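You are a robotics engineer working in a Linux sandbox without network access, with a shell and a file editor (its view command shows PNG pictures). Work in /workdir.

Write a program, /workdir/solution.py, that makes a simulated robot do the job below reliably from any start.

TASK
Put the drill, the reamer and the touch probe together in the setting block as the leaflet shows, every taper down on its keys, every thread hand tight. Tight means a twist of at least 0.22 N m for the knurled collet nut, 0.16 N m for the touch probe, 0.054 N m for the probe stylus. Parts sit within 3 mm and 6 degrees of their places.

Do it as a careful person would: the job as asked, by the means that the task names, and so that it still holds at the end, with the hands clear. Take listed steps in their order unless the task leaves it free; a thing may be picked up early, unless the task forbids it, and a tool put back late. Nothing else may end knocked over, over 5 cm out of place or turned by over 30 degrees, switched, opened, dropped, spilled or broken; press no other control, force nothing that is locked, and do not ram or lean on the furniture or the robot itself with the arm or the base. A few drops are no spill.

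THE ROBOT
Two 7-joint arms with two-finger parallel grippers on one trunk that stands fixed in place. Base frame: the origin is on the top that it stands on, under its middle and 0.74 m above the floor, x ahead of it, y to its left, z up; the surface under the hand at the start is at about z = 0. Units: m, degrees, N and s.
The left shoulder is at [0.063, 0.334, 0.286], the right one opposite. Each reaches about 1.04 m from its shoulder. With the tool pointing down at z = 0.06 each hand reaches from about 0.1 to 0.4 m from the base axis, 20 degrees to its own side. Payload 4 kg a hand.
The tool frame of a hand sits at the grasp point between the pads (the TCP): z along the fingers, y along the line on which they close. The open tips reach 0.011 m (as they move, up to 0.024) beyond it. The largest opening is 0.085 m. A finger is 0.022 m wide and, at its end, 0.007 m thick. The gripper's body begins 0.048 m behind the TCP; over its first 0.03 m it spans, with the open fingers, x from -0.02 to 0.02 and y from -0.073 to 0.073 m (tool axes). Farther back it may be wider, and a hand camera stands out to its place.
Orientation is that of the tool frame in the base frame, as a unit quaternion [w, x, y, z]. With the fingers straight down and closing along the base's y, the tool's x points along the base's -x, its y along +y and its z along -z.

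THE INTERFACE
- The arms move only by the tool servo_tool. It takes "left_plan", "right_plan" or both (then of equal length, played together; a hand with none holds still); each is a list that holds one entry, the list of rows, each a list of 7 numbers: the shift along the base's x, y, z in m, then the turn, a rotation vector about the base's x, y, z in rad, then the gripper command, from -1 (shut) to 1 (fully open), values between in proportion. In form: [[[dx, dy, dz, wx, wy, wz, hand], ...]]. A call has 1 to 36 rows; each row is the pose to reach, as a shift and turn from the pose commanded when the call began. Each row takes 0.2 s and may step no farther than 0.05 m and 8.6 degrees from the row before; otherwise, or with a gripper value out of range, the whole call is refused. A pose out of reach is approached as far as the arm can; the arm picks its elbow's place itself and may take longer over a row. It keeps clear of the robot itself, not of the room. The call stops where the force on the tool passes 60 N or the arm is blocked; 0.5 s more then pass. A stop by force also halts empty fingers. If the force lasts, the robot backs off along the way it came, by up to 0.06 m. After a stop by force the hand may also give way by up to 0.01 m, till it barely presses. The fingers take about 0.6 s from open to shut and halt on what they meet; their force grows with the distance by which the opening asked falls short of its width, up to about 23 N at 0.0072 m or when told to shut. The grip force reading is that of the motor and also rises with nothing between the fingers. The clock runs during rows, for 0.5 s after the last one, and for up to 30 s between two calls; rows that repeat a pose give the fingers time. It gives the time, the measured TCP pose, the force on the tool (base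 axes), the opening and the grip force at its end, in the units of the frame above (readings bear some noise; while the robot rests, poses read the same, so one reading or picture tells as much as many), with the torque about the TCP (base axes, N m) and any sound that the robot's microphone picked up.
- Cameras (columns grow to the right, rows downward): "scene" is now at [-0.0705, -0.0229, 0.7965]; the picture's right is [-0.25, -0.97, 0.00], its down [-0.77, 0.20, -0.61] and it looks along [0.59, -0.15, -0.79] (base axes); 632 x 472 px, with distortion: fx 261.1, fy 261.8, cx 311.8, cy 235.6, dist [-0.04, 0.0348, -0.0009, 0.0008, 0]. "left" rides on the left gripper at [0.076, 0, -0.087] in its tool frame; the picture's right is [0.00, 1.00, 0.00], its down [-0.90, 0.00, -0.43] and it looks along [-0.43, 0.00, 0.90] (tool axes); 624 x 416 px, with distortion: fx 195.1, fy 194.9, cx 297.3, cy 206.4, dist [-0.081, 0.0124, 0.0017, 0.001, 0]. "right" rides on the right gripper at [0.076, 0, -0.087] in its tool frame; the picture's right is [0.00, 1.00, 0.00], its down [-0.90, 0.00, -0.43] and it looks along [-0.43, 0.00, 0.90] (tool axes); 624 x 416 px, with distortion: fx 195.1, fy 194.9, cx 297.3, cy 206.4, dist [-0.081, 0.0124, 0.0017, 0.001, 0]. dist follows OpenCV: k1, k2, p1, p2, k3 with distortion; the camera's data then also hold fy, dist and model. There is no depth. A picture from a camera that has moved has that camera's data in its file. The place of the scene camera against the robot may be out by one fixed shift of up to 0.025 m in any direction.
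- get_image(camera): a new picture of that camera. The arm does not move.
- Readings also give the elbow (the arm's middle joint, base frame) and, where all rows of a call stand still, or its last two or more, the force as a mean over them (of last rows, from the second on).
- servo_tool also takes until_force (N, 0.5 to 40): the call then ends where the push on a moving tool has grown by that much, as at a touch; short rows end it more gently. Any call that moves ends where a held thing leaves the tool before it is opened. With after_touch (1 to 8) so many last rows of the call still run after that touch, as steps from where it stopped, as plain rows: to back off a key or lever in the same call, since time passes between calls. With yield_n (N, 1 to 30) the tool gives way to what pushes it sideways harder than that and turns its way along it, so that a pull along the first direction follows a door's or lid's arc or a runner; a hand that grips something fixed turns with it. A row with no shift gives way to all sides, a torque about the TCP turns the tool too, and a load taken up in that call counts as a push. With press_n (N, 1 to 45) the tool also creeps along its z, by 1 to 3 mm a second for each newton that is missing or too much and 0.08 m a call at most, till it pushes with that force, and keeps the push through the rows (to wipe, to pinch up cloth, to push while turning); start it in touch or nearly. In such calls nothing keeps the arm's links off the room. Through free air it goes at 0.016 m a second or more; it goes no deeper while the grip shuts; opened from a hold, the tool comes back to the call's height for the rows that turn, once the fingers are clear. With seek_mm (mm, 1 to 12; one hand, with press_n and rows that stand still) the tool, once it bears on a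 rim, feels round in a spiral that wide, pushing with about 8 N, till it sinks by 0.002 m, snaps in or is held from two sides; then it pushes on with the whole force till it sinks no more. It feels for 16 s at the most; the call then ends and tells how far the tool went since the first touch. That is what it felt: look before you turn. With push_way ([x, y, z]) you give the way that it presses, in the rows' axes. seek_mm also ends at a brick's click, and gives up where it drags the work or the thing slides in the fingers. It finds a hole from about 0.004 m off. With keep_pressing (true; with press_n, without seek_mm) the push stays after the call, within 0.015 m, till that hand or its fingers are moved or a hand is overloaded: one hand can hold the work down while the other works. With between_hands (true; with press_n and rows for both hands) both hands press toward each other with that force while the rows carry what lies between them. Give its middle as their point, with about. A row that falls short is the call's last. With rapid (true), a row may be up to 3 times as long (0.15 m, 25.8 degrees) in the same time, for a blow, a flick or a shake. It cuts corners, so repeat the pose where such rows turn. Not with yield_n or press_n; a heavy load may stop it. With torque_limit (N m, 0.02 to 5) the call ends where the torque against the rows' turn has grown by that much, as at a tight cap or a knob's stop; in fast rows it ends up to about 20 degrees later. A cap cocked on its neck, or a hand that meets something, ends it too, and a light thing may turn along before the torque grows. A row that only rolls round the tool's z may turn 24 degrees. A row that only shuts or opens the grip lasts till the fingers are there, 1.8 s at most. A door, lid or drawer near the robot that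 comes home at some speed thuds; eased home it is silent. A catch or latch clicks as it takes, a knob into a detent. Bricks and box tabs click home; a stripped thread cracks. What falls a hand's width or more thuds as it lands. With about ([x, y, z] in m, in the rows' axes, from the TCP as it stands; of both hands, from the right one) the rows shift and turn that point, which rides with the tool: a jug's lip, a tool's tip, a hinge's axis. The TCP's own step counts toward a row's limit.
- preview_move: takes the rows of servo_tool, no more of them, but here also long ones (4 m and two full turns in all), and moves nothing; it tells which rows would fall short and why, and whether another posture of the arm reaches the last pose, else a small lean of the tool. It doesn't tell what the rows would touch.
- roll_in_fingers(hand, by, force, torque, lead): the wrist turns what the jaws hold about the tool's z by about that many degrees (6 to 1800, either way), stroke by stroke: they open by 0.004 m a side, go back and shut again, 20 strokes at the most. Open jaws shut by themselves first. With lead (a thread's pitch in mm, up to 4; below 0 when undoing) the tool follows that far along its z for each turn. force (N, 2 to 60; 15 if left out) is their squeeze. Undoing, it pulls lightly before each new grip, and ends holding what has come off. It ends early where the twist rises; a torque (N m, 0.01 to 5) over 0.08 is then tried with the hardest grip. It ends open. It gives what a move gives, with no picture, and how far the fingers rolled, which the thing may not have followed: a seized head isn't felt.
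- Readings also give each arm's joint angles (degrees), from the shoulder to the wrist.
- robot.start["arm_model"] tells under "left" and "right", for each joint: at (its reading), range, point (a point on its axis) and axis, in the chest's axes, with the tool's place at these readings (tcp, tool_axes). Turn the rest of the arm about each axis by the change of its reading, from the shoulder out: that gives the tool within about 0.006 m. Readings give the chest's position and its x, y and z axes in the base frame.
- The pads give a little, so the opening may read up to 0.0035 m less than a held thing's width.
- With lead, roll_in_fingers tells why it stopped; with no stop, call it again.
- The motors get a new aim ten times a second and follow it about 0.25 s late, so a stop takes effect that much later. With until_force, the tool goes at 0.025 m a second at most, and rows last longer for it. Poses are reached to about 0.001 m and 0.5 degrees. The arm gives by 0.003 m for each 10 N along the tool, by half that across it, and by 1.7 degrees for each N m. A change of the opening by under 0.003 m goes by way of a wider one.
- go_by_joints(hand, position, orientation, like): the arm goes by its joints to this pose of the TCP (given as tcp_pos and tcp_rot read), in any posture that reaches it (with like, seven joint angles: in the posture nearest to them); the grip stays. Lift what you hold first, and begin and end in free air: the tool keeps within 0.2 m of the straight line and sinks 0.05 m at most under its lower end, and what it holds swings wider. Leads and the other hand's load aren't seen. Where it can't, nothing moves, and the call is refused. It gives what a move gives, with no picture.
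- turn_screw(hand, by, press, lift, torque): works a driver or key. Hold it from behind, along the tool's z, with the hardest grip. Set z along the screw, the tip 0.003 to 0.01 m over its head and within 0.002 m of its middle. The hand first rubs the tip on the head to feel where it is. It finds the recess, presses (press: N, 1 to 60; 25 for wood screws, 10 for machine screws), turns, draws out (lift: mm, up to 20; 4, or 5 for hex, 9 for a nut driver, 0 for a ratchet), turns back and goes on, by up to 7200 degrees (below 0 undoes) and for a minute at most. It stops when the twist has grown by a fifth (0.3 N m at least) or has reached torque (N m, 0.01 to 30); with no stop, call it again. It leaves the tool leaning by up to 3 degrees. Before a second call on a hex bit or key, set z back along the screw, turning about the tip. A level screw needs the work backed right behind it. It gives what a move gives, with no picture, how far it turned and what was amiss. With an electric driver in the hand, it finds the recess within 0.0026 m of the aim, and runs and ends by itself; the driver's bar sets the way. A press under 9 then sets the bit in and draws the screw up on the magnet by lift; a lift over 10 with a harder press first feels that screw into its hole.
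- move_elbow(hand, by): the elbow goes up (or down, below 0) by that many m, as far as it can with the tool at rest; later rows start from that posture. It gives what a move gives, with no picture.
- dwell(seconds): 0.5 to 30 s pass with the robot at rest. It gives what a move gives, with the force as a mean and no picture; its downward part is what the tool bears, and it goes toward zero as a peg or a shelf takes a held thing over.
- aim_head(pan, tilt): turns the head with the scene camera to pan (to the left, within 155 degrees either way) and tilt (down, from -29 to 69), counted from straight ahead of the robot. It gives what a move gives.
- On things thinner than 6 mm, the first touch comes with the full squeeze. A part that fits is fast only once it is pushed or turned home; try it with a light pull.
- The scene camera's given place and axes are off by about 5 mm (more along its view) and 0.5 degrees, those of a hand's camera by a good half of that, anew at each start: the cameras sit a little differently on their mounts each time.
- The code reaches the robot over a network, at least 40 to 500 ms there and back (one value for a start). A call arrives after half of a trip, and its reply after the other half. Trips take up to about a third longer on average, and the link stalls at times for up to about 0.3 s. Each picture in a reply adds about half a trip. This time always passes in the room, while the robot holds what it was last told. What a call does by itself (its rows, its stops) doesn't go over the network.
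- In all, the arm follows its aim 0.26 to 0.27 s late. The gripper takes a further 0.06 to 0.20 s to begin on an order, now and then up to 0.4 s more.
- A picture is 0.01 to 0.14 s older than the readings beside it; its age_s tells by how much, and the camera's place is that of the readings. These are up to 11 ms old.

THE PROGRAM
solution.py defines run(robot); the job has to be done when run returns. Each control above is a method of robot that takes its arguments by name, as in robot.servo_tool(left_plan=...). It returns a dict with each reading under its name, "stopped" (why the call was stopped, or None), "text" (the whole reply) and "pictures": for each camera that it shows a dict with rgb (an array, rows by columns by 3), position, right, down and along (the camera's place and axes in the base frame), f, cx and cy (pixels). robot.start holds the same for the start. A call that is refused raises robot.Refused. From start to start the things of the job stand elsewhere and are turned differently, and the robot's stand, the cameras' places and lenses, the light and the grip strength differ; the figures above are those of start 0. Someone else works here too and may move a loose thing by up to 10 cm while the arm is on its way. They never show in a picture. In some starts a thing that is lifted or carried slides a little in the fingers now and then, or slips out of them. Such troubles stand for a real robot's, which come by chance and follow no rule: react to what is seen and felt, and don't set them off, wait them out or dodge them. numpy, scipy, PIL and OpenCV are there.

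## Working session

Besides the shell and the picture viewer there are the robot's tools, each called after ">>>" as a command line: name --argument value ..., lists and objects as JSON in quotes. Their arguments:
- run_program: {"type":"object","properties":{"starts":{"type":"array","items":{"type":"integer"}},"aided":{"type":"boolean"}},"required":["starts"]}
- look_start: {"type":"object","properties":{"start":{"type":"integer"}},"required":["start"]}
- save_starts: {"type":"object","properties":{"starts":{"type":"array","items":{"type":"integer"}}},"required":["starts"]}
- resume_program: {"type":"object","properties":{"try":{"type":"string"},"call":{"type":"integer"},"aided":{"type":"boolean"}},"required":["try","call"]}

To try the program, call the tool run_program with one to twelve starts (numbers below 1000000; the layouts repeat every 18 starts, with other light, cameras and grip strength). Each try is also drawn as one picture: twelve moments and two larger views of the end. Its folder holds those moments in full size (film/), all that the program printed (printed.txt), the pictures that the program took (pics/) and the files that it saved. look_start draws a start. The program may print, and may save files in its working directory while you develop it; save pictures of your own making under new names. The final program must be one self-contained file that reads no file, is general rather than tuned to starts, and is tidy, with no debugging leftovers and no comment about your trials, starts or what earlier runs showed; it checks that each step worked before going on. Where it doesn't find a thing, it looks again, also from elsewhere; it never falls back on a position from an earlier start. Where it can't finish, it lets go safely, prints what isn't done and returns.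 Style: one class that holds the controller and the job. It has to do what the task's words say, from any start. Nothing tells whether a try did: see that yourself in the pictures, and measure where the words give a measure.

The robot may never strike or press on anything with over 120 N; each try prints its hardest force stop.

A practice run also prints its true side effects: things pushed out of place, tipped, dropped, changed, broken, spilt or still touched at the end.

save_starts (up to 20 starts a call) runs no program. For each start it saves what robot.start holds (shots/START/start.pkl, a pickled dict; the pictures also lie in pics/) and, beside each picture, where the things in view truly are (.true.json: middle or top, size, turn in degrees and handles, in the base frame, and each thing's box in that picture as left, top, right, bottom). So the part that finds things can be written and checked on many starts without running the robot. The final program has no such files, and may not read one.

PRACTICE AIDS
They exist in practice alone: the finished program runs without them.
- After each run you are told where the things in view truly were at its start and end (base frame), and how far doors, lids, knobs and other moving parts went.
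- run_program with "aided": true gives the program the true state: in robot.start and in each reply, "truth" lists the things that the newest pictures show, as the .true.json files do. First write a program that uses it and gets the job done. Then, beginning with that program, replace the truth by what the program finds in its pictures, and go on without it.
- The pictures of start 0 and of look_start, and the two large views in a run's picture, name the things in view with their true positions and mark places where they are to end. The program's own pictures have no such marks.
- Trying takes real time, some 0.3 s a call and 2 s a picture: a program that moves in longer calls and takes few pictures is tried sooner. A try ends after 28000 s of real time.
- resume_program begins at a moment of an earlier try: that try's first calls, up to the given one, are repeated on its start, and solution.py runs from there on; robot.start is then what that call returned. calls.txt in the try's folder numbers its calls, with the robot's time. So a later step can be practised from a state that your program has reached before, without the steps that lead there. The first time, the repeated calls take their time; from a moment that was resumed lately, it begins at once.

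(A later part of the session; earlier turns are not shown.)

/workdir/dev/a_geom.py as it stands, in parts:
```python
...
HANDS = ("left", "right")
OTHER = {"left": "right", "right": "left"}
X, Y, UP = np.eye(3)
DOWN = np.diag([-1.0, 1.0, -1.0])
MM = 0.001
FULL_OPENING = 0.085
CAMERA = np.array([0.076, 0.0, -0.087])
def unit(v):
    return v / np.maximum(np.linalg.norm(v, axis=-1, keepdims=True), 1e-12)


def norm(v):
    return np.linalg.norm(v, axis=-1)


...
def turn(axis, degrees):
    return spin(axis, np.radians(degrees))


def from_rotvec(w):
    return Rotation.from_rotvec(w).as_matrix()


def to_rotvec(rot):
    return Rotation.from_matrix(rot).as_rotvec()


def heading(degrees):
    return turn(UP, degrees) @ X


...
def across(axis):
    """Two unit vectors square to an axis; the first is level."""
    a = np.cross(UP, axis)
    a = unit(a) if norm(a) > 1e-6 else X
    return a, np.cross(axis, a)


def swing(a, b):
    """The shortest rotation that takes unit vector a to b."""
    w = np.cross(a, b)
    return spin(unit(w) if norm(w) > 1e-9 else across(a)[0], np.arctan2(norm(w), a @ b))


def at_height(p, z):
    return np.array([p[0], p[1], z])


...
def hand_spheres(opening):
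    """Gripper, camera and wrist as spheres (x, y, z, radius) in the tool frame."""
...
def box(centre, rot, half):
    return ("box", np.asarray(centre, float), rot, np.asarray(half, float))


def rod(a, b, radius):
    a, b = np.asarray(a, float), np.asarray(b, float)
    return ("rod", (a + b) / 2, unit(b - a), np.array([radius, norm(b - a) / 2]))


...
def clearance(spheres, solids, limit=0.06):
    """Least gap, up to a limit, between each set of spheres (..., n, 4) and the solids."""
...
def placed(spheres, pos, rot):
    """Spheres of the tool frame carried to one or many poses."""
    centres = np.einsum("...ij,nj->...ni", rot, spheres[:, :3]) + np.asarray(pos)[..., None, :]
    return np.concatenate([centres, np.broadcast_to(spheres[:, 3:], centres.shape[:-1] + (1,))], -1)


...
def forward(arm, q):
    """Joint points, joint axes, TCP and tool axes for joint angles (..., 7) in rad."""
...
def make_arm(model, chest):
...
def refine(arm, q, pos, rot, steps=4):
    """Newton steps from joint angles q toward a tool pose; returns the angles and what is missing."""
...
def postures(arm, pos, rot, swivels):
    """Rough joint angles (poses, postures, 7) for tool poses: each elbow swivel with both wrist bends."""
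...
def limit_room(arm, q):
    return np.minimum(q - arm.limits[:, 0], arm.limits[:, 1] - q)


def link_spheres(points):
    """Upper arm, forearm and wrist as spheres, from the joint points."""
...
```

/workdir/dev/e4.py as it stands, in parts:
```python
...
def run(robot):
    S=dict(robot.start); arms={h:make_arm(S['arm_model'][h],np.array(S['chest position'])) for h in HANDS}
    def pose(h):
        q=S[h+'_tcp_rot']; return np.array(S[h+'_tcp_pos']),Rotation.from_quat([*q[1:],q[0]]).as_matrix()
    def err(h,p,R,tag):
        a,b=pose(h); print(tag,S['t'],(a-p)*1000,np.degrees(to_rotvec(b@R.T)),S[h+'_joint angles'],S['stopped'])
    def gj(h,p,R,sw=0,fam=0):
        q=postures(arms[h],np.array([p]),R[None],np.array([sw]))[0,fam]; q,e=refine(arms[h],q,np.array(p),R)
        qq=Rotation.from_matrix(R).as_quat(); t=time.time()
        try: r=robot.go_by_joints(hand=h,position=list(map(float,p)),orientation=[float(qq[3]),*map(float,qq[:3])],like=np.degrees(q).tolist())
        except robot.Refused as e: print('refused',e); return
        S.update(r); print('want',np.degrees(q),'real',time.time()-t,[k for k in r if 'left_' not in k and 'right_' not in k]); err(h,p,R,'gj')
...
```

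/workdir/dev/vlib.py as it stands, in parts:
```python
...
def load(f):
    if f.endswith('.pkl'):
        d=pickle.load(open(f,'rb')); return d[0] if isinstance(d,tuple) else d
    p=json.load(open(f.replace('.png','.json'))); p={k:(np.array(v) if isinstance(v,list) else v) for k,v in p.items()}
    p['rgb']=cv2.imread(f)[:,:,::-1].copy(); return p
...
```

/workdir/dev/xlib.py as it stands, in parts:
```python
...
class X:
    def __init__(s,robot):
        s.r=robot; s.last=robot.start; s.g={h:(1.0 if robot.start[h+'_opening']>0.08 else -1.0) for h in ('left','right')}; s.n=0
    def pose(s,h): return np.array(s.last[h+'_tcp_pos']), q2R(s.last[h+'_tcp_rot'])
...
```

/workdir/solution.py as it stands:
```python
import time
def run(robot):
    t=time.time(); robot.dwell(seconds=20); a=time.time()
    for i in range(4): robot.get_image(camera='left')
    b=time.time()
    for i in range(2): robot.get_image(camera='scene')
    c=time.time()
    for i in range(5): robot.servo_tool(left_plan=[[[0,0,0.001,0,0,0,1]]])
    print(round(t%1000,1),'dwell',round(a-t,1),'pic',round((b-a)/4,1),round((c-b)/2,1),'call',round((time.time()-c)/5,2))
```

```bash
cd /workdir
cd dev; cat > c_motion.py <<'EOF'


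class Setback(Exception):
    """A step did not work out."""


class Job:
    """The controller and the job."""

    def __init__(self, robot):
        self.robot = robot
        self.state = dict(robot.start)
        chest = np.array(self.state["chest position"])
        self.arms = {h: make_arm(self.state["arm_model"][h], chest) for h in HANDS}
        self.opening = {h: FULL_OPENING for h in HANDS}
        self.held = {h: None for h in HANDS}
        self.random = np.random.default_rng(0)
        self.fixtures = {}
        self.walls = []
        self.parts = []
        self.trunk = [rod((0, 0, 0), (0, 0, 0.065), 0.052), box((-0.045, 0, 0.075), np.eye(3), (0.12, 0.028, 0.018)),
                      rod((-0.03, 0, 0.09), (-0.16, 0, 0.8), 0.03), rod((-0.16, 0, 0.72), (-0.16, 0, 1.0), 0.13)]
        self.setup_vision()

    # ------------------------------------------------------------ readings and plain moves

    def call(self, name, **arguments):
        reply = getattr(self.robot, name)(**arguments)
        self.state.update(reply)
        return reply

    def pose(self, hand):
        w, x, y, z = self.state[hand + "_tcp_rot"]
        return np.array(self.state[hand + "_tcp_pos"]), Rotation.from_quat([x, y, z, w]).as_matrix()

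    def joints(self, hand):
        return np.radians(self.state[hand + "_joint angles"])

    def gap(self, hand):
        return self.state[hand + "_opening"]

    def force(self, hand):
        return np.array(self.state[hand + "_force"])

    def play(self, hand, rows, **options):
        """Plays rows of (shift, turn) with the present grip."""
        grip = float(np.clip(2 * self.opening[hand] / FULL_OPENING - 1, -1, 1))
        plan = [[*map(float, shift), *map(float, twist), grip] for shift, twist in rows]
        return self.call("servo_tool", **{hand + "_plan": [plan]}, **options)

    def shift(self, hand, by, twist=np.zeros(3), step=0.03, turn_step=7.0, rest=0, **options):
        count = int(np.clip(np.ceil(max(norm(by) / step, np.degrees(norm(twist)) / turn_step)), 1, 36 - rest))
        shares = [min(1, (i + 1) / count) for i in range(count + rest)]
        return self.play(hand, [(s * by, s * twist) for s in shares], **options)

    def line(self, hand, pos, rot=None, **options):
        here, facing = self.pose(hand)
        return self.shift(hand, pos - here, np.zeros(3) if rot is None else to_rotvec(rot @ facing.T), **options)

    def settle(self, hand, pos, rot, within=0.0005, tries=4):
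        """Trims the tool onto a pose by its readings, against the friction of the joints."""
        for _ in range(tries):
            here, facing = self.pose(hand)
            twist = to_rotvec(rot @ facing.T)
            if norm(pos - here) < within and np.degrees(norm(twist)) < 0.5:
                break
            self.shift(hand, pos - here, twist if np.degrees(norm(twist)) > 0.25 else np.zeros(3), rest=1)

    def fingers(self, hand, opening):
        self.opening[hand] = min(opening, FULL_OPENING)
        return self.shift(hand, np.zeros(3), rest=1)

    # ------------------------------------------------------------ room for the arms

    def things(self, without=()):
        """The solids on the bench."""
        solids = [s for name, group in self.fixtures.items() if name not in without for s in group]
        for part in self.parts:
            if part.pos is not None and not any(part is p for p in (*without, *self.held.values())):
                solids += part_solids(part)
        return solids

    def carried(self, hand):
        """What the hand holds, as spheres in the tool frame."""
        part = self.held[hand]
        return np.zeros((0, 4)) if part is None else part_spheres(part.kind, part.grip_pos, part.grip_axis)

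    def arm_solids(self, hand):
        points, _, pos, rot = forward(self.arms[hand], self.joints(hand))
        solids = [rod(at_height(points[0], 0), at_height(points[0], 0.34), 0.055)]
        for a, b, radius in ((points[1], points[3], 0.056), (points[3], points[5], 0.05)):
            solids.append(rod(a - radius * unit(b - a), b + radius * unit(b - a), radius))
        solids.append(rod(points[5], points[6], 0.046))
        solids.append(box(pos + rot @ (0.02, 0, -0.125), rot, (0.08, 0.05, 0.045)))
        solids.append(box(pos + rot @ (0, 0, -0.04), rot, (0.022, 0.075, 0.064)))
        for *centre, radius in placed(self.carried(hand), pos, rot):
            solids.append(box(centre, np.eye(3), (radius, radius, radius)))
        return solids

    def room(self, hand, q, solids, opening=None, load=None):
        """How much room (m) the arm has in each posture, beyond the allowances that its links need."""
        points, _, pos, rot = forward(self.arms[hand], q)
        tool = hand_spheres(self.gap(hand) if opening is None else opening)
        tool = placed(np.concatenate([tool, self.carried(hand) if load is None else load]), pos, rot)
        links = link_spheres(points)
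        robot = self.trunk + self.arm_solids(OTHER[hand])
        foot = self.arms[hand].shoulder
        own = [rod(at_height(foot, 0), at_height(foot, 0.34), 0.055)]
        upper = tool[..., :, None, :3] - links[..., None, :8, :3]
        gaps = [clearance(tool, solids), (tool[..., 2] - tool[..., 3]).min(-1) + 0.001,
                clearance(tool, robot[:2] + own) - 0.008, clearance(tool, robot[2:] + self.walls) - 0.02,
                (norm(upper) - tool[..., 3:] - 0.056).min((-1, -2)) - 0.015,
                clearance(links, solids) - 0.012, (links[..., 2] - links[..., 3]).min(-1) - 0.015,
                clearance(links, robot + self.walls, 0.09) - 0.03, clearance(links[..., 11:, :], own) - 0.01]
        return np.min(gaps, 0)

    def awkwardness(self, hand, q):
        """A cost for postures near the ends of the joints, near a straight wrist or with the elbow out."""
        arm = self.arms[hand]
        points = forward(arm, q)[0]
        line = unit(points[..., 5, :] - arm.shoulder)
        lean = np.sum((points[..., 3, :] - arm.shoulder) * unit(np.cross(UP, line)), -1)
        ease = np.radians([30, 20, 30, 12, 30, 18, 35])
        ends = np.maximum(1 - limit_room(arm, q) / ease, 0)
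        straight = np.maximum(1 - np.abs(q[..., 5]) / np.radians(25), 0)
        return 2 * np.sum(ends ** 2, -1) + straight + 12 * lean ** 2

    def track(self, hand, q, poses):
        """Follows tool poses from postures q; returns the postures on the way and which starts get through."""
        arm, way, good = self.arms[hand], [], True
        for pos, rot in poses:
            q, error = refine(arm, q, pos, rot, 2)
            good = good & (error < 0.0015) & (limit_room(arm, q).min(-1) > np.radians(3))
            way.append(q)
        return np.stack(way, -2), good

    def solutions(self, hand, pos, rot, swivels=(-50, -25, 0, 25, 50)):
        """Joint angles for many tool poses: the angles, and the index of the pose that each belongs to."""
        arm = self.arms[hand]
        q = postures(arm, pos, rot, np.array(swivels, float))
        index = np.repeat(np.arange(len(pos)), q.shape[1])
        q = q.reshape(-1, 7)
        keep = limit_room(arm, q).min(-1) > 0
        q, error = refine(arm, q[keep], pos[index[keep]], rot[index[keep]], 3)
        good = (error < 0.001) & (limit_room(arm, q).min(-1) > np.radians(4))
        return q[good], index[keep][good]

    def choose(self, hand, chains, costs, solids, least=0.002, start=None, **body):
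        """Picks the best of several chains of tool poses, each (pos (n, 3), rot (n, 3, 3)) of one length.

        Returns (cost, index of the chain, posture at its first pose, posture at its last), or None."""
        if not len(chains):
            return None
        pos, rot = np.array([c[0] for c in chains]), np.array([c[1] for c in chains])
        start = self.joints(hand) if start is None else start
        q, index = self.solutions(hand, pos[:, 0], rot[:, 0])
        near, error = refine(self.arms[hand], np.tile(start, (len(pos), 1)), pos[:, 0], rot[:, 0], 8)
        q, index = np.concatenate([q, near[error < 0.001]]), np.concatenate([index, np.flatnonzero(error < 0.001)])
        if not len(q):
            return None
        way, good = self.track(hand, q, [(pos[index, i], rot[index, i]) for i in range(pos.shape[1])])
        way, index = way[good], index[good]
        cost = np.asarray(costs)[index] + self.awkwardness(hand, way).max(-1)
        cost += 0.3 * np.abs(way[:, 0] - start).max(-1) + 0.05 * np.abs(way[:, 0] - start).sum(-1)
        order = np.argsort(cost)[:480]
        for first in range(0, len(order), 40):
            some = order[first:first + 40]
            free = self.room(hand, way[some], solids, **body).min(-1) > least
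            if free.any():
                best = some[np.argmax(free)]
                return cost[best], index[best], way[best, 0], way[best, -1]
        return None

    # ------------------------------------------------------------ free moves

    def route(self, hand, goal, solids):
        """Postures that lead to the goal with room to spare, joined by straight runs of the joints."""
        arm, start = self.arms[hand], self.joints(hand)
        ends = np.array([start, goal])
        end_room, end_pos = self.room(hand, ends, solids), forward(arm, ends)[2]

        def free(a, b):
            q = np.linspace(a, b, int(np.abs(b - a).max() / 0.05) + 4)
            away = norm(forward(arm, q)[2][:, None] - end_pos)
            need = np.minimum(0.02, (np.minimum(end_room, 0.01) - 0.003 + 0.15 * away).min(-1))
            return bool(np.all(self.room(hand, q, solids) >= need))

        def lifted(q, by):
            _, _, pos, rot = forward(arm, q)
            return refine(arm, q, pos + by * UP, rot)[0]

        if free(start, goal):
            return [goal]
        for rise in (0.05, 0.1, 0.18):
            a, b = lifted(start, rise), lifted(goal, rise)
            for via in ([(a + b) / 2], [a, b]):
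                if limit_room(arm, np.array(via)).min() > 0.03 and all(map(free, [start] + via, via + [goal])):
                    return via + [goal]
        trees = [[(start, None)], [(goal, None)]]
        for attempt in range(250):
            spread = 0.25 + attempt / 200
            q = start + self.random.uniform(-0.1, 1.1) * (goal - start) + self.random.normal(0, spread, 7)
            q = np.clip(q, arm.limits[:, 0] + 0.1, arm.limits[:, 1] - 0.1)
            if self.room(hand, q, solids) < 0.02:
                continue
            linked = []
            for tree in trees:
                nearest = np.argsort([norm(node - q) for node, _ in tree])[:2]
                parent = next((i for i in nearest if free(tree[i][0], q)), None)
                linked.append(parent is not None)
                if parent is not None:
                    tree.append((q, parent))
            if all(linked):
                halves = []
                for tree in trees:
                    halves.append([tree[-1]])
                    while halves[-1][-1][1] is not None:
                        halves[-1].append(tree[halves[-1][-1][1]])
                nodes = [node for node, _ in halves[0][::-1] + halves[1][1:]]
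                path, i = [], 0
                while i < len(nodes) - 1:
                    i = next(j for j in range(len(nodes) - 1, i, -1) if j == i + 1 or free(nodes[i], nodes[j]))
                    path.append(nodes[i])
                return path
        raise Setback(f"the {hand} arm finds no way")

    def run_joints(self, hand, goal):
        """One straight run of the joints: as tool rows where the arm follows by itself, else by its joints."""
        arm, start = self.arms[hand], self.joints(hand)
        fine = np.linspace(start, goal, 60)
        _, _, pos, rot = forward(arm, fine)
        effort = np.max([norm(np.diff(pos, axis=0)) / 0.035, norm(to_rotvec(rot[1:] @ np.swapaxes(rot[:-1], 1, 2))) / 0.13,
                         np.abs(np.diff(fine, axis=0)).max(-1) / 0.16], 0).max() * 59
        count = int(np.ceil(effort)) + 1
        share = np.linspace(0, 1, count + 1)[1:]
        _, _, pos, rot = forward(arm, start + share[:, None] * (goal - start))
        way, good = self.track(hand, start, zip(pos, rot))
        here, facing = self.pose(hand)
        twists = to_rotvec(rot @ facing.T)
        if (count < 34 and good and np.abs(way[-1] - goal).max() < 0.3 and limit_room(arm, way).min() > 0.1
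                and norm(twists).max() < 2.8 and norm(np.diff(twists, axis=0, prepend=[np.zeros(3)])).max() < 0.149):
            rows = list(zip(pos - here, twists))
            if self.play(hand, rows + rows[-1:])["stopped"]:
                raise Setback(f"the {hand} arm was stopped: {self.state['stopped']}")
            if np.abs(self.joints(hand) - goal).max() < 0.35 and norm(self.pose(hand)[0] - pos[-1]) < 0.008:
                return
        x, y, z, w = map(float, Rotation.from_matrix(rot[-1]).as_quat())
        try:
            self.call("go_by_joints", hand=hand, position=pos[-1].tolist(), orientation=[w, x, y, z],
                      like=np.degrees(goal).tolist())
        except self.robot.Refused as refusal:
            if np.abs(goal - start).max() < 0.4:
                raise Setback(f"the {hand} arm refuses: {refusal}") from None
            self.run_joints(hand, (self.joints(hand) + goal) / 2)
            self.run_joints(hand, goal)
        if self.state["stopped"]:
            raise Setback(f"the {hand} arm was stopped: {self.state['stopped']}")

    def travel(self, hand, goal, solids=None):
        for posture in self.route(hand, goal, self.things() if solids is None else solids):
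            self.run_joints(hand, posture)

    def park(self, hand):
        """Raises the arm out of the way, to its own side."""
        shoulder = self.arms[hand].shoulder
        start, facing = self.joints(hand), self.pose(hand)[1]
        spots = [at_height(shoulder, z) + r * heading(a) for a in range(0, 360, 20) for r, z in ((0.33, 0.36), (0.3, 0.46))]
        chains = [(p[None], (turn(UP, yaw) @ DOWN)[None]) for p in spots for yaw in range(0, 360, 60)]
        costs = [8 * max(0, 0.5 - norm(p[0, :2] - self.work[:2])) + 8 * max(0, 0.45 - norm(p[0, :2])) for p, _ in chains]
        best = self.choose(hand, chains, costs, self.things(), 0.03)
        if best is None:
            raise Setback(f"no place to park the {hand} arm")
        self.travel(hand, best[2])
EOF
cat > b_parts.py <<'EOF'


# ---------------------------------------------------------------- the parts
# Each is a solid of revolution: (height, radius) pairs in mm along its axis, as it stands in the end.

TAPER = [(-64, 0), (-64, 3.5), (-62, 5.5), (-59, 5.5), (-57, 3.5), (-51, 3.5), (-51, 6.5), (-47, 6.5), (-47, 8.8), (0, 15.8)]
FLANGE = [(0, 23), (10.5, 23), (12.5, 19.5), (14.5, 19.5), (16.5, 23), (21, 23)]
PROFILES = {
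    "chuck": TAPER + FLANGE + [(21, 16), (31, 16), (43, 16), (55, 16), (55, 12.5)],
    "shank": TAPER + FLANGE + [(21, 17), (31, 17), (31, 6), (44, 6), (44, 0)],
    "collet": [(0, 0), (0, 9), (28, 12.5), (34, 12), (34, 5)],
    "nut": [(0, 16), (0, 21.3), (27, 21.3), (27, 9)],
    "probe": [(0, 6), (0, 22), (28, 22), (33, 17), (33, 7), (42, 7), (42, 2.5)],
    "drill": [(0, 0), (0, 5), (86, 5), (89, 0)],
    "reamer": [(0, 0), (0, 5), (76, 5), (76, 0)],
    "stylus": [(0, 0), (0, 2), (6, 2), (6, 6.5), (20, 6.5), (20, 2), (49, 2), (51.5, 3), (54.5, 0)],
}
PROFILES = {kind: np.array(points) * MM for kind, points in PROFILES.items()}
HULLS = {
    "chuck": [(-64, -47, 6.5), (-47, -23, 12.3), (-23, 0, 16), (0, 21, 23), (21, 55, 16)],
    "shank": [(-64, -47, 6.5), (-47, -23, 12.3), (-23, 0, 16), (0, 21, 23), (21, 31, 17), (31, 44, 6)],
    "collet": [(0, 34, 12.5)],
    "nut": [(0, 27, 21.5)],
    "probe": [(0, 33, 22), (33, 42, 7)],
    "drill": [(0, 89, 5)],
    "reamer": [(0, 76, 5)],
    "stylus": [(0, 20, 6.5), (20, 54.5, 3)],
}
HULLS = {kind: np.array(rods) * MM for kind, rods in HULLS.items()}


def part_solids(part):
    return [rod(part.pos + a * part.axis, part.pos + b * part.axis, r) for a, b, r in HULLS[part.kind]]


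def part_spheres(kind, pos, axis):
    rows = []
    for a, b, r in HULLS[kind]:
        inset = min(0.7 * r, (b - a) / 2)
        for h in np.linspace(a + inset, b - inset, int((b - a - 2 * inset) / max(r, 0.008)) + 2):
            rows.append((*(pos + h * axis), r))
    return np.array(rows)
EOF
cat > dbg.py <<'EOF'


import pickle, time, traceback
np.set_printoptions(precision=4, suppress=True, linewidth=200)
_call = Job.call
def _logged(self, name, **k):
    t = time.time()
    try:
        r = _call(self, name, **k)
    except Exception as e:
        print('   !!', name, e); raise
    self.ncall = getattr(self, 'ncall', 0) + 1
    h = k.get('hand') or ('left' if 'left_plan' in k else 'right' if 'right_plan' in k else None)
    if h:
        opts = {a: b for a, b in k.items() if not a.endswith('_plan') and a not in ('hand', 'position', 'orientation', 'like')}
        extra = {a: b for a, b in r.items() if not a.startswith(('left_', 'right_', 'chest', 'head', 'left j', 'right j')) and a not in ('text', 't', 'pictures', 'truth') and b is not None}
        rows = k.get(h + '_plan')
        what = f"{len(rows[0])}r {np.round(np.array(rows[0][-1][:3])*1000,1).tolist()} {np.degrees(norm(np.array(rows[0][-1][3:6]))):.0f}d" if rows else name
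        print(f"   #{self.ncall} t{r['t']} {h[0]} {what} {opts or ''} -> {np.round(np.array(r[h+'_tcp_pos'])*1000,1).tolist()} F{r[h+'_force']} Mz{r[h+'_moment'][2]} o{r[h+'_opening']*1000:.1f} q{np.round(r[h+'_joint angles']).astype(int).tolist()} {extra or ''}", flush=True)
    return r
Job.call = _logged
EOF
cat > e5.py <<'EOF'

Job.setup_vision=lambda s:None
def mk(kind,pos,axis=UP): return Thing(kind=kind,pos=np.array(pos,float),axis=np.array(axis,float))
def setup(robot):
    j=Job(robot); c=np.array([0.3069,-0.12,0]); ex=heading(-45.2); ey=np.cross(UP,ex); j.work=c; j.ex=ex
    F=np.array([ex,ey,UP]).T; j.sock=[c+ex*0.1*i for i in (-1,0,1)]
    j.fixtures={'plate':[box(c+UP*0.008,F,(0.15,0.04,0.008))],'sockets':[rod(s,s+UP*0.085,0.0265) for s in j.sock],
      'carrier':[box([0.164,0.099,0.037],turn(UP,-40),(0.03,0.1,0.037))],'leaflet':[box([0.685,-0.302,0.133],turn(UP,-43),(0.21,0.1,0.135))],'board':[box([0.419,-0.401,0.011],turn(UP,-43),(0.05,0.09,0.011))]}
    j.walls=[box(c+ey*0.87,F,(3,0.5,3))]
    j.parts=[mk('chuck',np.array([0.306,0.095,0.023])+heading(48)*0.005,heading(48)),mk('chuck',np.array([0.368,-0.029,0.023])+heading(27)*0.005,heading(27)),
       mk('collet',[0.483,-0.146,0]),mk('collet',[0.132,-0.209,0]),mk('nut',[0.225,-0.282,0]),mk('nut',[0.065,-0.098,0]),mk('probe',[0.242,-0.152,0]),
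       mk('drill',[0.46,-0.356,0.004]),mk('reamer',[0.419,-0.401,0.004]),mk('stylus',[0.378,-0.445,0.016])]
    ax=heading(-83.5)*np.cos(0.27)+UP*np.sin(0.27); j.parts.append(mk('shank',np.array([0.123,0.211,0.019])+ax*0.009,ax))
    return j
def snap(j,cam,name):
    r=j.call('get_image',camera=cam); pickle.dump((r['pictures'][cam],{k:v for k,v in j.state.items() if k not in('pictures','arm_model')}),open(name+'.pkl','wb'))
    return r
def tell(j,kind):
    for t in j.state.get('truth',[]):
        if kind in t['name']: print('   truth',t['name'],t['centre'],t['yaw'],t['tilt'])
def watch(j,h,P,dist=0.16):
    ch=[];co=[]
    for az in range(0,360,15):
        for tilt in (30,45,60):
            for flip in (0,1):
                R=turn(UP,az)@turn(Y,-tilt)@DOWN if not flip else turn(UP,az)@turn(Y,-tilt-10)@turn(UP,180)@DOWN
                d=R@np.array([-0.17,0,0.985]); p=P-dist*d-R@CAMERA
                ch.append((p[None],R[None])); co.append(3*abs(d[2]))
    b=j.choose(h,ch,co,j.things(),0.015)
    if b is None: print('no watch'); return
    j.travel(h,b[2])
def side_grasps(part,h,pitches):
    a=part.axis; y,up=across(a); up=up*np.sign(up[2]); out=[]
    for pitch in pitches:
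        z=-(np.cos(np.radians(pitch))*up+np.sin(np.radians(pitch))*a)
        for s in (1,-1):
            R=np.array([np.cross(s*y,z),s*y,z]).T
            out.append((part.pos+h*a-z*0.009,R,pitch))
    return out
def holder(j,h,part,sock,name,hh=0.012,pitches=(30,)):
    G=side_grasps(part,hh,pitches); j.fingers(h,0.066)
    ch=[(np.array([p+UP*d for d in (0.12,0.08,0.04,0)]),np.array([R]*4)) for p,R,_ in G]
    b=j.choose(h,ch,[0 if R[:,0]@part.axis<0 else 0.0 for p,R,_ in G],j.things([part]),0.001); print(b)
    p,R,pitch=G[b[1]]; j.travel(h,b[2]); j.line(h,p+UP*0.01,R); j.settle(h,p,R); j.fingers(h,0)
    p,R=j.pose(h); part.grip_pos=R.T@(part.pos-p); part.grip_axis=R.T@part.axis; j.held[h]=part
    snap(j,h,name+'a'); j.line(h,p+UP*0.13); j.call('dwell',seconds=0.5); print('weight',j.force(h)); snap(j,h,name+'b')
    ch=[];co=[]
    for az in range(0,360,15):
        R=turn(UP,az)@swing(part.grip_axis,UP); p=sock+UP*0.088-R@part.grip_pos
        ch.append((np.array([p+UP*d for d in (0.085,0.05,0.02,0.0)]),np.array([R]*4))); co.append(0)
    b=j.choose(h,ch,co,j.things(['sockets']),0.002); print(b)
    j.travel(h,b[2]); ps,R=ch[b[1]][0],ch[b[1]][1][0]; j.settle(h,ps[0],R); print('R',R.ravel())
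    snap(j,h,name+'c'); tell(j,'chuck'); tell(j,'shank')
    j.line(h,ps[2],R); j.line(h,ps[3]-UP*0.012,R,until_force=6,step=0.003); snap(j,h,name+'d'); tell(j,'chuck'); tell(j,'shank')
    j.fingers(h,0.062); j.held[h]=None; part.pos=sock+UP*0.085; part.axis=UP; snap(j,h,name+'e'); tell(j,'chuck'); tell(j,'shank')
    j.shift(h,-R[:,2]*0.04+UP*0.03); j.shift(h,UP*0.05)
def top(j,h,P,zs,without,opening,span=0):
    ch=[];co=[]
    for az in range(0,360,20):
        R=turn(UP,az)@DOWN; ch.append((np.array([at_height(P,z) for z in zs]+[at_height(P,zs[-1])]*3),np.array([R]*len(zs)+[turn(UP,span*i/3)@R for i in (1,2,3)]))); co.append(0)
    b=j.choose(h,ch,co,j.things(without),0.001,opening=opening); print(b)
    j.travel(h,b[2]); return ch[b[1]][1][0]
def seat(j,h,part,sock,name,ztcp,w):
    j.fingers(h,w+0.02); R=top(j,h,sock,[ztcp+0.06,ztcp+0.03,ztcp],[part],w+0.02,170); snap(j,h,name+'f')
    j.line(h,at_height(sock,ztcp),R); j.settle(h,at_height(sock,ztcp),R); j.fingers(h,0); snap(j,h,name+'g')
    r=j.shift(h,np.zeros(3),UP*np.radians(170),press_n=6,torque_limit=0.15); print(r['text'][-300:]); snap(j,h,name+'h');  tell(j,'chuck'); tell(j,'shank')
    j.fingers(h,w+0.02); snap(j,h,name+'i');  tell(j,'chuck'); tell(j,'shank'); j.shift(h,UP*0.07)
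def run(robot):
    j=setup(robot)
    j.park('right')
    holder(j,'left',j.parts[0],j.sock[0],'A')
    seat(j,'left',j.parts[0],j.sock[0],'A',0.14,0.032)
    holder(j,'left',j.parts[1],j.sock[1],'B',pitches=(15,))
    seat(j,'left',j.parts[1],j.sock[1],'B',0.14,0.032)
    j.park('left')
    holder(j,'right',j.parts[-1],j.sock[2],'C',hh=0.011,pitches=(0,10,20,30))
    seat(j,'right',j.parts[-1],j.sock[2],'C',0.127,0.034)
EOF
cat a_geom.py b_parts.py c_motion.py dbg.py e5.py > ../solution.py
cat > fake.py <<'EOF'
"""kinematic stand-in for the robot, to shake out bugs"""
import pickle,sys,numpy as np,importlib.util,time
from scipy.spatial.transform import Rotation
def loadsol(path='/workdir/solution.py'):
    sp=importlib.util.spec_from_file_location('sol',path); m=importlib.util.module_from_spec(sp); sp.loader.exec_module(m); return m
class Fake:
    class Refused(Exception): pass
    def __init__(s,m,n):
        s.m=m; s.start=pickle.load(open(f'/workdir/shots/{n}/start.pkl','rb')); s.S={k:v for k,v in s.start.items() if k!='arm_model'}
        s.arms={h:m.make_arm(s.start['arm_model'][h],np.array(s.start['chest position'])) for h in m.HANDS}
        s.q={h:np.radians(s.start[h+'_joint angles']) for h in m.HANDS}
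    def out(s):
        for h in s.m.HANDS:
            _,_,p,R=s.m.forward(s.arms[h],s.q[h]); x=Rotation.from_matrix(R).as_quat()
            s.S[h+'_tcp_pos']=p.tolist(); s.S[h+'_tcp_rot']=[x[3],*x[:3]]; s.S[h+'_joint angles']=np.degrees(s.q[h]).tolist()
        s.S['t']=round(s.S['t'],1); return dict(s.S)
    def servo_tool(s,left_plan=None,right_plan=None,**k):
        h='left' if left_plan else 'right'; rows=np.array((left_plan or right_plan)[0]); _,_,p,R=s.m.forward(s.arms[h],s.q[h])
        assert len(rows)<=36
        d=np.diff(rows[:,:6],axis=0,prepend=np.zeros((1,6))); assert np.linalg.norm(d[:,:3],axis=1).max()<=0.05 and np.degrees(np.linalg.norm(d[:,3:],axis=1)).max()<=24
        for r in rows: s.q[h]=s.m.refine(s.arms[h],s.q[h],p+r[:3],Rotation.from_rotvec(r[3:6]).as_matrix()@R)[0]
        s.S[h+'_opening']=(rows[-1,6]+1)/2*0.085 or 0.04; s.S['t']+=0.8+0.2*len(rows); return s.out()
    def go_by_joints(s,hand,position,orientation,like):
        s.S['t']+=1.5+0.048*np.abs(np.degrees(s.q[hand])-like).max(); s.q[hand]=np.radians(like); return s.out()
    def __getattr__(s,n): return lambda **k: s.out()
if __name__=='__main__':
    import os; os.makedirs('/tmp/fk',exist_ok=True); os.chdir('/tmp/fk'); m=loadsol(); t=time.time(); m.run(Fake(m,int(sys.argv[1]))); print('cpu',time.time()-t)
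EOF
python3 fake.py 8 2>&1 | cut -c1-170 | grep -v "^left\|^right\|^chest" | tail -70
```

```text
   #1 t4.6 r 19r [-127.6, -320.4, -1.2] 120d  -> [224.9, -616.1, 360.0] F[0.3, -0.4, 0.3] Mz0.0 o85.0 q[49, -28, 77, 96, 27, 91, 87] 
   #2 t5.8 l 2r [0.0, 0.0, 0.0] 0d  -> [540.2, 55.2, 325.7] F[-0.4, -0.2, 0.6] Mz0.01 o66.0 q[20, 36, -21, 54, 12, 91, 143] 
None
Traceback (most recent call last):
  File "/workdir/dev/fake.py", line 27, in <module>
    import os; os.makedirs('/tmp/fk',exist_ok=True); os.chdir('/tmp/fk'); m=loadsol(); t=time.time(); m.run(Fake(m,int(sys.argv[1]))); print('cpu',time.time()-t)
                                                                                                      ~~~~~^^^^^^^^^^^^^^^^^^^^^^^^^^
  File "/workdir/solution.py", line 624, in run
    holder(j,'left',j.parts[0],j.sock[0],'A')
    ~~~~~~^^^^^^^^^^^^^^^^^^^^^^^^^^^^^^^^^^^
  File "/workdir/solution.py", line 597, in holder
    p,R,pitch=G[b[1]]; j.travel(h,b[2]); j.line(h,p+UP*0.01,R); j.settle(h,p,R); j.fingers(h,0)
                ~^^^
TypeError: 'NoneType' object is not subscriptable
```

```bash
cd /workdir/dev; sed -i 's/pitches=(30,))/pitches=(0,10,20,30))/; s/\[0 if R\[:,0\]@part.axis<0 else 0.0 for p,R,_ in G\]/[-0.05*a for p,R,a in G]/; s/,pitches=(15,))/)/' e5.py; cat a_geom.py b_parts.py c_motion.py dbg.py e5.py > ../solution.py; python3 fake.py 8 2>&1 | cut -c1-170 | grep -v "^left\|^right\|^chest" | tail -70
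```

```text
   #1 t4.6 r 19r [-127.6, -320.4, -1.2] 120d  -> [224.9, -616.1, 360.0] F[0.3, -0.4, 0.3] Mz0.0 o85.0 q[49, -28, 77, 96, 27, 91, 87] 
   #2 t5.8 l 2r [0.0, 0.0, 0.0] 0d  -> [540.2, 55.2, 325.7] F[-0.4, -0.2, 0.6] Mz0.01 o66.0 q[20, 36, -21, 54, 12, 91, 143] 
(np.float64(-0.49032352968339477), np.int64(4), array([ 0.4012,  0.3689,  0.0009,  2.0518, -0.4309,  0.8864,  2.2059]), array([ 0.3366,  0.6602, -0.0877,  2.151 , -0.5811
   #3 t8.2 l 8r [-104.5, -131.0, 35.4] 32d  -> [435.7, -75.8, 361.1] F[-0.4, -0.2, 0.6] Mz0.01 o66.0 q[18, 16, -29, 88, -5, 50, 127] 
   #4 t11.1 l go_by_joints  -> [319.4, 109.9, 151.5] F[-0.4, -0.2, 0.6] Mz0.01 o66.0 q[23, 21, 0, 118, -25, 51, 126] 
   #5 t12.7 l 4r [0.0, 0.0, -110.0] 0d  -> [319.4, 109.9, 41.5] F[-0.4, -0.2, 0.6] Mz0.01 o66.0 q[20, 36, -4, 123, -32, 32, 138] 
   #6 t13.9 l 2r [0.0, -0.0, -10.0] 0d  -> [319.4, 109.9, 31.5] F[-0.4, -0.2, 0.6] Mz0.01 o66.0 q[19, 38, -5, 123, -33, 30, 139] 
   #7 t15.1 l 2r [0.0, 0.0, 0.0] 0d  -> [319.4, 109.9, 31.5] F[-0.4, -0.2, 0.6] Mz0.01 o40.0 q[19, 38, -5, 123, -33, 30, 139] 
   #9 t16.9 l 5r [0.0, 0.0, 130.0] 0d  -> [319.4, 109.9, 161.5] F[-0.4, -0.2, 0.6] Mz0.01 o40.0 q[24, 20, 1, 117, -24, 53, 126] 
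weight [-0.4 -0.2  0.6]
(np.float64(1.330616664844268), np.int64(1), array([ 1.4614,  0.9358, -0.5553,  1.7642,  1.1721,  1.8341,  0.2698]), array([ 1.4888,  1.1167, -0.5062,  1.7427,  1.2191,  
   #12 t21.0 l go_by_joints  -> [245.3, 150.5, 189.4] F[-0.4, -0.2, 0.6] Mz0.01 o40.0 q[54, 31, -16, 106, 22, 85, 71] 
   #13 t25.2 l go_by_joints  -> [228.3, -51.2, 188.1] F[-0.4, -0.2, 0.6] Mz0.01 o40.0 q[84, 54, -32, 101, 67, 105, 15] 
R [-0.3304 -0.2588  0.9077 -0.0885  0.9659  0.2432 -0.9397 -0.     -0.342 ]
   #15 t26.6 l 3r [-0.0, -0.0, -65.0] 0d  -> [228.3, -51.2, 123.1] F[-0.4, -0.2, 0.6] Mz0.01 o40.0 q[85, 62, -30, 100, 69, 102, 9] 
   #16 t29.6 l 11r [-0.0, -0.0, -32.0] 0d {'until_force': 6} -> [228.3, -51.2, 91.1] F[-0.4, -0.2, 0.6] Mz0.01 o40.0 q[86, 65, -29, 99, 70, 100, 7] 
   #18 t30.8 l 2r [0.0, 0.0, 0.0] 0d  -> [228.3, -51.2, 91.1] F[-0.4, -0.2, 0.6] Mz0.01 o62.0 q[86, 65, -29, 99, 70, 100, 7] 
   #20 t32.0 l 2r [-36.3, -9.7, 43.7] 0d  -> [192.0, -61.0, 134.8] F[-0.4, -0.2, 0.6] Mz0.01 o62.0 q[89, 61, -31, 97, 66, 105, 11] 
   #21 t33.2 l 2r [0.0, 0.0, 50.0] 0d  -> [192.0, -61.0, 184.8] F[-0.4, -0.2, 0.6] Mz0.01 o62.0 q[88, 56, -33, 97, 65, 108, 15] 
   #22 t34.4 l 2r [0.0, 0.0, 0.0] 0d  -> [192.0, -61.0, 184.8] F[-0.4, -0.2, 0.6] Mz0.01 o52.0 q[88, 56, -33, 97, 65, 108, 15] 
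None
Traceback (most recent call last):
  File "/workdir/dev/fake.py", line 27, in <module>
    import os; os.makedirs('/tmp/fk',exist_ok=True); os.chdir('/tmp/fk'); m=loadsol(); t=time.time(); m.run(Fake(m,int(sys.argv[1]))); print('cpu',time.time()-t)
                                                                                                      ~~~~~^^^^^^^^^^^^^^^^^^^^^^^^^^
  File "/workdir/solution.py", line 625, in run
    seat(j,'left',j.parts[0],j.sock[0],'A',0.14,0.032)
    ~~~~^^^^^^^^^^^^^^^^^^^^^^^^^^^^^^^^^^^^^^^^^^^^^^
  File "/workdir/solution.py", line 617, in seat
    j.fingers(h,w+0.02); R=top(j,h,sock,[ztcp+0.06,ztcp+0.03,ztcp],[part],w+0.02,170); snap(j,h,name+'f')
                           ~~~^^^^^^^^^^^^^^^^^^^^^^^^^^^^^^^^^^^^^^^^^^^^^^^^^^^^^^^
  File "/workdir/solution.py", line 615, in top
    j.travel(h,b[2]); return ch[b[1]][1][0]
               ~^^^
TypeError: 'NoneType' object is not subscriptable
```

```bash
cd /workdir/dev; sed -i 's/\[at_height(P,zs\[-1\])\]\*3/[at_height(P,zs[-1])]*9/; s/span\*i\/3)@R for i in (1,2,3)/span*i\/9)@R for i in range(1,10)/' e5.py; cat a_geom.py b_parts.py c_motion.py dbg.py e5.py > ../solution.py; python3 fake.py 8 2>&1 | cut -c1-150 | grep -v "^left\|^right\|^chest" | tail -32
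```

```text
   #69 t117.7 r 2r [0.0, 0.0, 0.0] 0d  -> [224.9, -616.1, 360.0] F[0.3, -0.4, 0.3] Mz0.0 o66.0 q[49, -28, 77, 96, 27, 91, 87] 
(np.float64(0.7343880086704582), np.int64(5), array([ 1.0386,  0.706 , -0.6724,  1.529 , -2.651 , -0.9973, -0.1468]), array([ 1.1038,  0.8758, -0.5508
   #70 t126.5 r go_by_joints  -> [210.3, 182.0, 264.9] F[0.3, -0.4, 0.3] Mz0.0 o66.0 q[43, 22, -50, 107, -124, -41, 0] 
   #71 t128.9 r 8r [-85.1, 9.1, -111.6] 42d  -> [125.3, 191.1, 153.3] F[0.3, -0.4, 0.3] Mz0.0 o66.0 q[55, 44, -48, 87, -144, -60, -14] 
   #72 t130.5 r 4r [0.0, 0.0, -110.0] 0d  -> [125.3, 191.1, 43.3] F[0.3, -0.4, 0.3] Mz0.0 o66.0 q[59, 52, -40, 93, -137, -46, -20] 
   #73 t131.7 r 2r [0.0, 0.0, -10.0] 0d  -> [125.3, 191.1, 33.3] F[0.3, -0.4, 0.3] Mz0.0 o66.0 q[59, 53, -40, 94, -136, -45, -21] 
   #74 t132.9 r 2r [0.0, 0.0, 0.0] 0d  -> [125.3, 191.1, 33.3] F[0.3, -0.4, 0.3] Mz0.0 o40.0 q[59, 53, -40, 94, -136, -45, -21] 
   #76 t134.7 r 5r [0.0, 0.0, 130.0] 0d  -> [125.3, 191.1, 163.3] F[0.3, -0.4, 0.3] Mz0.0 o40.0 q[55, 43, -48, 87, -145, -61, -13] 
weight [ 0.3 -0.4  0.3]
(np.float64(1.4473185397393105), np.int64(5), array([ 0.825 ,  1.0074,  0.0003,  1.3291, -2.653 , -1.9417,  0.3685]), array([ 0.8251,  1.1616,  0.0005
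   #79 t137.9 r 12r [198.4, -191.4, 49.5] 39d  -> [323.7, -0.3, 212.9] F[0.3, -0.4, 0.3] Mz0.0 o40.0 q[45, 46, -37, 75, -144, -102, 4] 
   #80 t141.2 r go_by_joints  -> [379.6, -182.8, 187.1] F[0.3, -0.4, 0.3] Mz0.0 o40.0 q[47, 58, 0, 76, -152, -111, 21] 
R [-0.0885 -0.9659 -0.2432 -0.3304  0.2588 -0.9077  0.9397 -0.     -0.342 ]
   #82 t142.6 r 3r [-0.0, 0.0, -65.0] 0d  -> [379.6, -182.8, 122.1] F[0.3, -0.4, 0.3] Mz0.0 o40.0 q[47, 64, 0, 75, -153, -106, 18] 
   #83 t145.6 r 11r [0.0, 0.0, -32.0] 0d {'until_force': 6} -> [379.6, -182.8, 90.1] F[0.3, -0.4, 0.3] Mz0.0 o40.0 q[47, 68, 0, 74, -153, -104, 17] 
   #85 t146.8 r 2r [0.0, 0.0, 0.0] 0d  -> [379.6, -182.8, 90.1] F[0.3, -0.4, 0.3] Mz0.0 o62.0 q[47, 68, 0, 74, -153, -104, 17] 
   #87 t148.0 r 2r [9.7, 36.3, 43.7] 0d  -> [389.3, -146.5, 133.8] F[0.3, -0.4, 0.3] Mz0.0 o62.0 q[49, 67, 0, 66, -153, -113, 20] 
   #88 t149.2 r 2r [0.0, 0.0, 50.0] 0d  -> [389.3, -146.5, 183.8] F[0.3, -0.4, 0.3] Mz0.0 o62.0 q[49, 62, 0, 67, -152, -116, 23] 
   #89 t150.4 r 2r [0.0, 0.0, 0.0] 0d  -> [389.3, -146.5, 183.8] F[0.3, -0.4, 0.3] Mz0.0 o54.0 q[49, 62, 0, 67, -152, -116, 23] 
(np.float64(1.4359695872709706), np.int64(10), array([ 0.41  ,  0.2449,  0.001 ,  2.0058, -0.0003,  0.891 , -0.0597]), array([-0.1724,  0.4853, -0.784
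   #90 t153.5 r go_by_joints  -> [376.4, -39.1, 409.3] F[0.3, -0.4, 0.3] Mz0.0 o54.0 q[59, 28, -11, 64, -142, -111, -6] 
   #91 t163.1 r go_by_joints  -> [135.1, -879.5, 760.0] F[0.3, -0.4, 0.3] Mz0.0 o54.0 q[-25, -9, 44, 73, 27, 38, -49] 
   #92 t167.8 r go_by_joints  -> [212.9, -297.0, 261.3] F[0.3, -0.4, 0.3] Mz0.0 o54.0 q[41, -5, -20, 131, 23, 78, -24] 
   #93 t170.8 r 11r [164.5, 106.0, -74.3] 43d  -> [377.4, -191.0, 187.0] F[0.3, -0.4, 0.3] Mz0.0 o54.0 q[21, 14, -3, 115, 1, 51, -4] 
   #95 t172.0 r 2r [0.0, 0.0, -60.0] 0d  -> [377.4, -191.0, 127.0] F[0.3, -0.4, 0.3] Mz0.0 o54.0 q[21, 21, -3, 120, 2, 39, -5] 
   #96 t173.2 r 2r [0.0, 0.0, 0.0] 0d  -> [377.4, -191.0, 127.0] F[0.3, -0.4, 0.3] Mz0.0 o40.0 q[21, 21, -3, 120, 2, 39, -5] 
   #98 t179.0 r 25r [0.0, 0.0, 0.0] 170d {'press_n': 6, 'torque_limit': 0.15} -> [377.4, -191.0, 127.0] F[0.3, -0.4, 0.3] Mz0.0 o40.0 q[-12, 29, -48, 
 0.0]
head pan, tilt: [1.2, 67.0]
   #100 t180.2 r 2r [0.0, 0.0, 0.0] 0d  -> [377.4, -191.0, 127.0] F[0.3, -0.4, 0.3] Mz0.0 o54.0 q[-12, 29, -48, 119, 31, 45, 135] 
   #102 t181.6 r 3r [0.0, 0.0, 70.0] 0d  -> [377.4, -191.0, 197.0] F[0.3, -0.4, 0.3] Mz0.0 o54.0 q[-19, 22, -56, 113, 22, 57, 143] 
cpu 2.8986473083496094
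```

>>> run_program --starts '[8]' --aided true

```text
start 8: the program ran to its end; ended at 278 s after 134 calls; force stops 0; side effects: none; picture: runs/009_start8/film.png
truly, at the start (base frame, m): collet chuck middle [0.368, -0.029, 0.023], turned 119.0 degrees; collet middle [0.483, -0.146, 0.017], turned -106.0 degrees; collet chuck middle [0.306, 0.095, 0.023], turned 138.0 degrees; collet middle [0.132, -0.209, 0.017], turned 85.0 degrees; twist drill middle [0.46, -0.356, 0.049], turned -43.0 degrees; reamer middle [0.419, -0.401, 0.042], turned -43.0 degrees; probe shank middle [0.123, 0.211, 0.019], turned 14.0 degrees; knurled collet nut middle [0.225, -0.282, 0.014], turned -156.0 degrees; knurled collet nut middle [0.065, -0.098, 0.014], turned -43.0 degrees; touch probe middle [0.242, -0.152, 0.021], turned -135.0 degrees; probe stylus middle [0.378, -0.445, 0.043], turned -43.0 degrees; tool board middle [0.419, -0.401, 0.011], turned -43.0 degrees; leaflet middle [0.685, -0.302, 0.133], turned -43.0 degrees
truly, at the end (base frame, m): collet chuck middle [0.306, -0.117, 0.078], turned 130.0 degrees; collet middle [0.483, -0.146, 0.017], turned -106.0 degrees; collet chuck middle [0.236, -0.046, 0.073], turned 134.0 degrees; collet middle [0.132, -0.209, 0.017], turned 85.0 degrees; twist drill middle [0.46, -0.356, 0.049], turned -43.0 degrees; reamer middle [0.419, -0.401, 0.042], turned -43.0 degrees; probe shank middle [0.378, -0.188, 0.068], turned -44.0 degrees; knurled collet nut middle [0.225, -0.282, 0.014], turned -156.0 degrees; knurled collet nut middle [0.065, -0.098, 0.014], turned -43.0 degrees; touch probe middle [0.242, -0.152, 0.021], turned -135.0 degrees; probe stylus middle [0.378, -0.445, 0.043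], turned -43.0 degrees; tool board middle [0.419, -0.401, 0.011], turned -43.0 degrees; leaflet middle [0.685, -0.302, 0.133], turned -43.0 degrees; taper carrier middle [0.164, 0.099, 0.037], turned -40.0 degrees
)
   #117 t251.2 r 9r [-87.1, 47.1, -22.4] 43d  -> [301.0, -186.8, 173.8] F[-0.3, -0.8, -0.8] Mz0.0 o54.5 q[-28, 29, -40, 118, -14, 58, 99] 
   #118 t253.6 r 8r [134.6, 76.4, 105.1] 23d  -> [434.6, -108.8, 275.0] F[0.5, -0.2, 0.0] Mz-0.01 o54.5 q[-31, 29, -48, 102, -26, 58, 106] 
   #119 t257.9 r 17r [-57.2, -82.2, -88.0] 92d  -> [378.5, -192.6, 190.3] F[-0.3, 0.4, -0.7] Mz-0.02 o54.5 q[13, 14, -12, 114, 4, 52, -8] 
   #121 t259.9 r 3r [-1.1, 1.6, -63.3] 0d  -> [377.7, -189.9, 126.9] F[-0.1, -0.1, 0.0] Mz0.0 o54.5 q[15, 21, -11, 120, 6, 40, -10] 
   #122 t261.1 r 2r [-0.3, -1.1, 0.1] 0d  -> [377.3, -191.3, 127.7] F[0.0, 0.4, -0.1] Mz0.0 o54.5 q[14, 21, -11, 120, 6, 40, -9] 
   #123 t262.3 r 2r [0.1, 0.3, -0.7] 0d  -> [376.1, -191.4, 126.9] F[-0.9, -0.2, -0.2] Mz0.02 o54.5 q[15, 21, -11, 120, 6, 39, -10] 
   #124 t263.5 r 2r [1.3, 0.4, 0.1] 0d  -> [377.8, -191.2, 126.5] F[-0.4, 0.2, 0.0] Mz0.02 o54.5 q[15, 21, -11, 120, 6, 40, -10] 
   #125 t264.7 r 2r [-0.4, 0.2, 0.5] 0d  -> [377.9, -192.1, 127.7] F[-0.5, -0.6, 0.9] Mz-0.01 o54.5 q[14, 21, -11, 120, 6, 40, -9] 
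   #126 t266.3 r 2r [0.0, 0.0, 0.0] 0d  -> [377.4, -190.0, 128.2] F[-2.2, 3.1, 2.5] Mz0.01 o31.6 q[15, 21, -11, 120, 6, 40, -10] 
   #128 t273.7 r 25r [0.0, 0.0, 0.0] 170d {'press_n': 6, 'torque_limit': 0.15} -> [378.5, -189.1, 122.2] F[-0.4, -0.6, -0.7] Mz0.0 o31.4 q[-6, 26, -39, 120, 25, 41, 76] {'stopped': 'stopped in row 16 (right hand): the torque grew by the amount asked; the commanded pose is now the measured one', 'stopped in row 16 (right hand)': 'the torque grew by the amount asked; the commanded pose is now the measured one'}
s allow a turn about the tool's z of: [350.0, -150.0]
chest position: [-0.0001, -0.0001, 0.2859]
chest axes: [[1.0, 0.0, 0.0], [0.0, 1.0, 0.0], [0.0, 0.0, 1.0]]
head pan, tilt: [1.2, 67.0]
stopped in row 16 (right hand): the torque grew by the amount asked; the commanded pose is now the measured one
   truth collet chuck [0.306, -0.117, 0.078] 130.0 4
   truth collet chuck [0.236, -0.046, 0.073] 134.0 0
   truth probe shank [0.378, -0.188, 0.068] -44.0 1
   #130 t275.6 r 2r [0.0, 0.0, 0.0] 0d  -> [378.7, -189.3, 123.2] F[0.3, 0.6, 0.6] Mz0.0 o53.9 q[-6, 26, -39, 120, 25, 41, 76] 
   truth collet chuck [0.306, -0.117, 0.078] 130.0 4
   truth collet chuck [0.236, -0.046, 0.073] 134.0 0
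   truth probe shank [0.378, -0.188, 0.068] -44.0 0
   #132 t277.4 r 3r [0.0, 0.0, 70.0] 0d  -> [378.2, -190.0, 192.5] F[-0.2, 0.7, -0.2] Mz-0.01 o53.9 q[-12, 19, -45, 114, 16, 53, 84]
```

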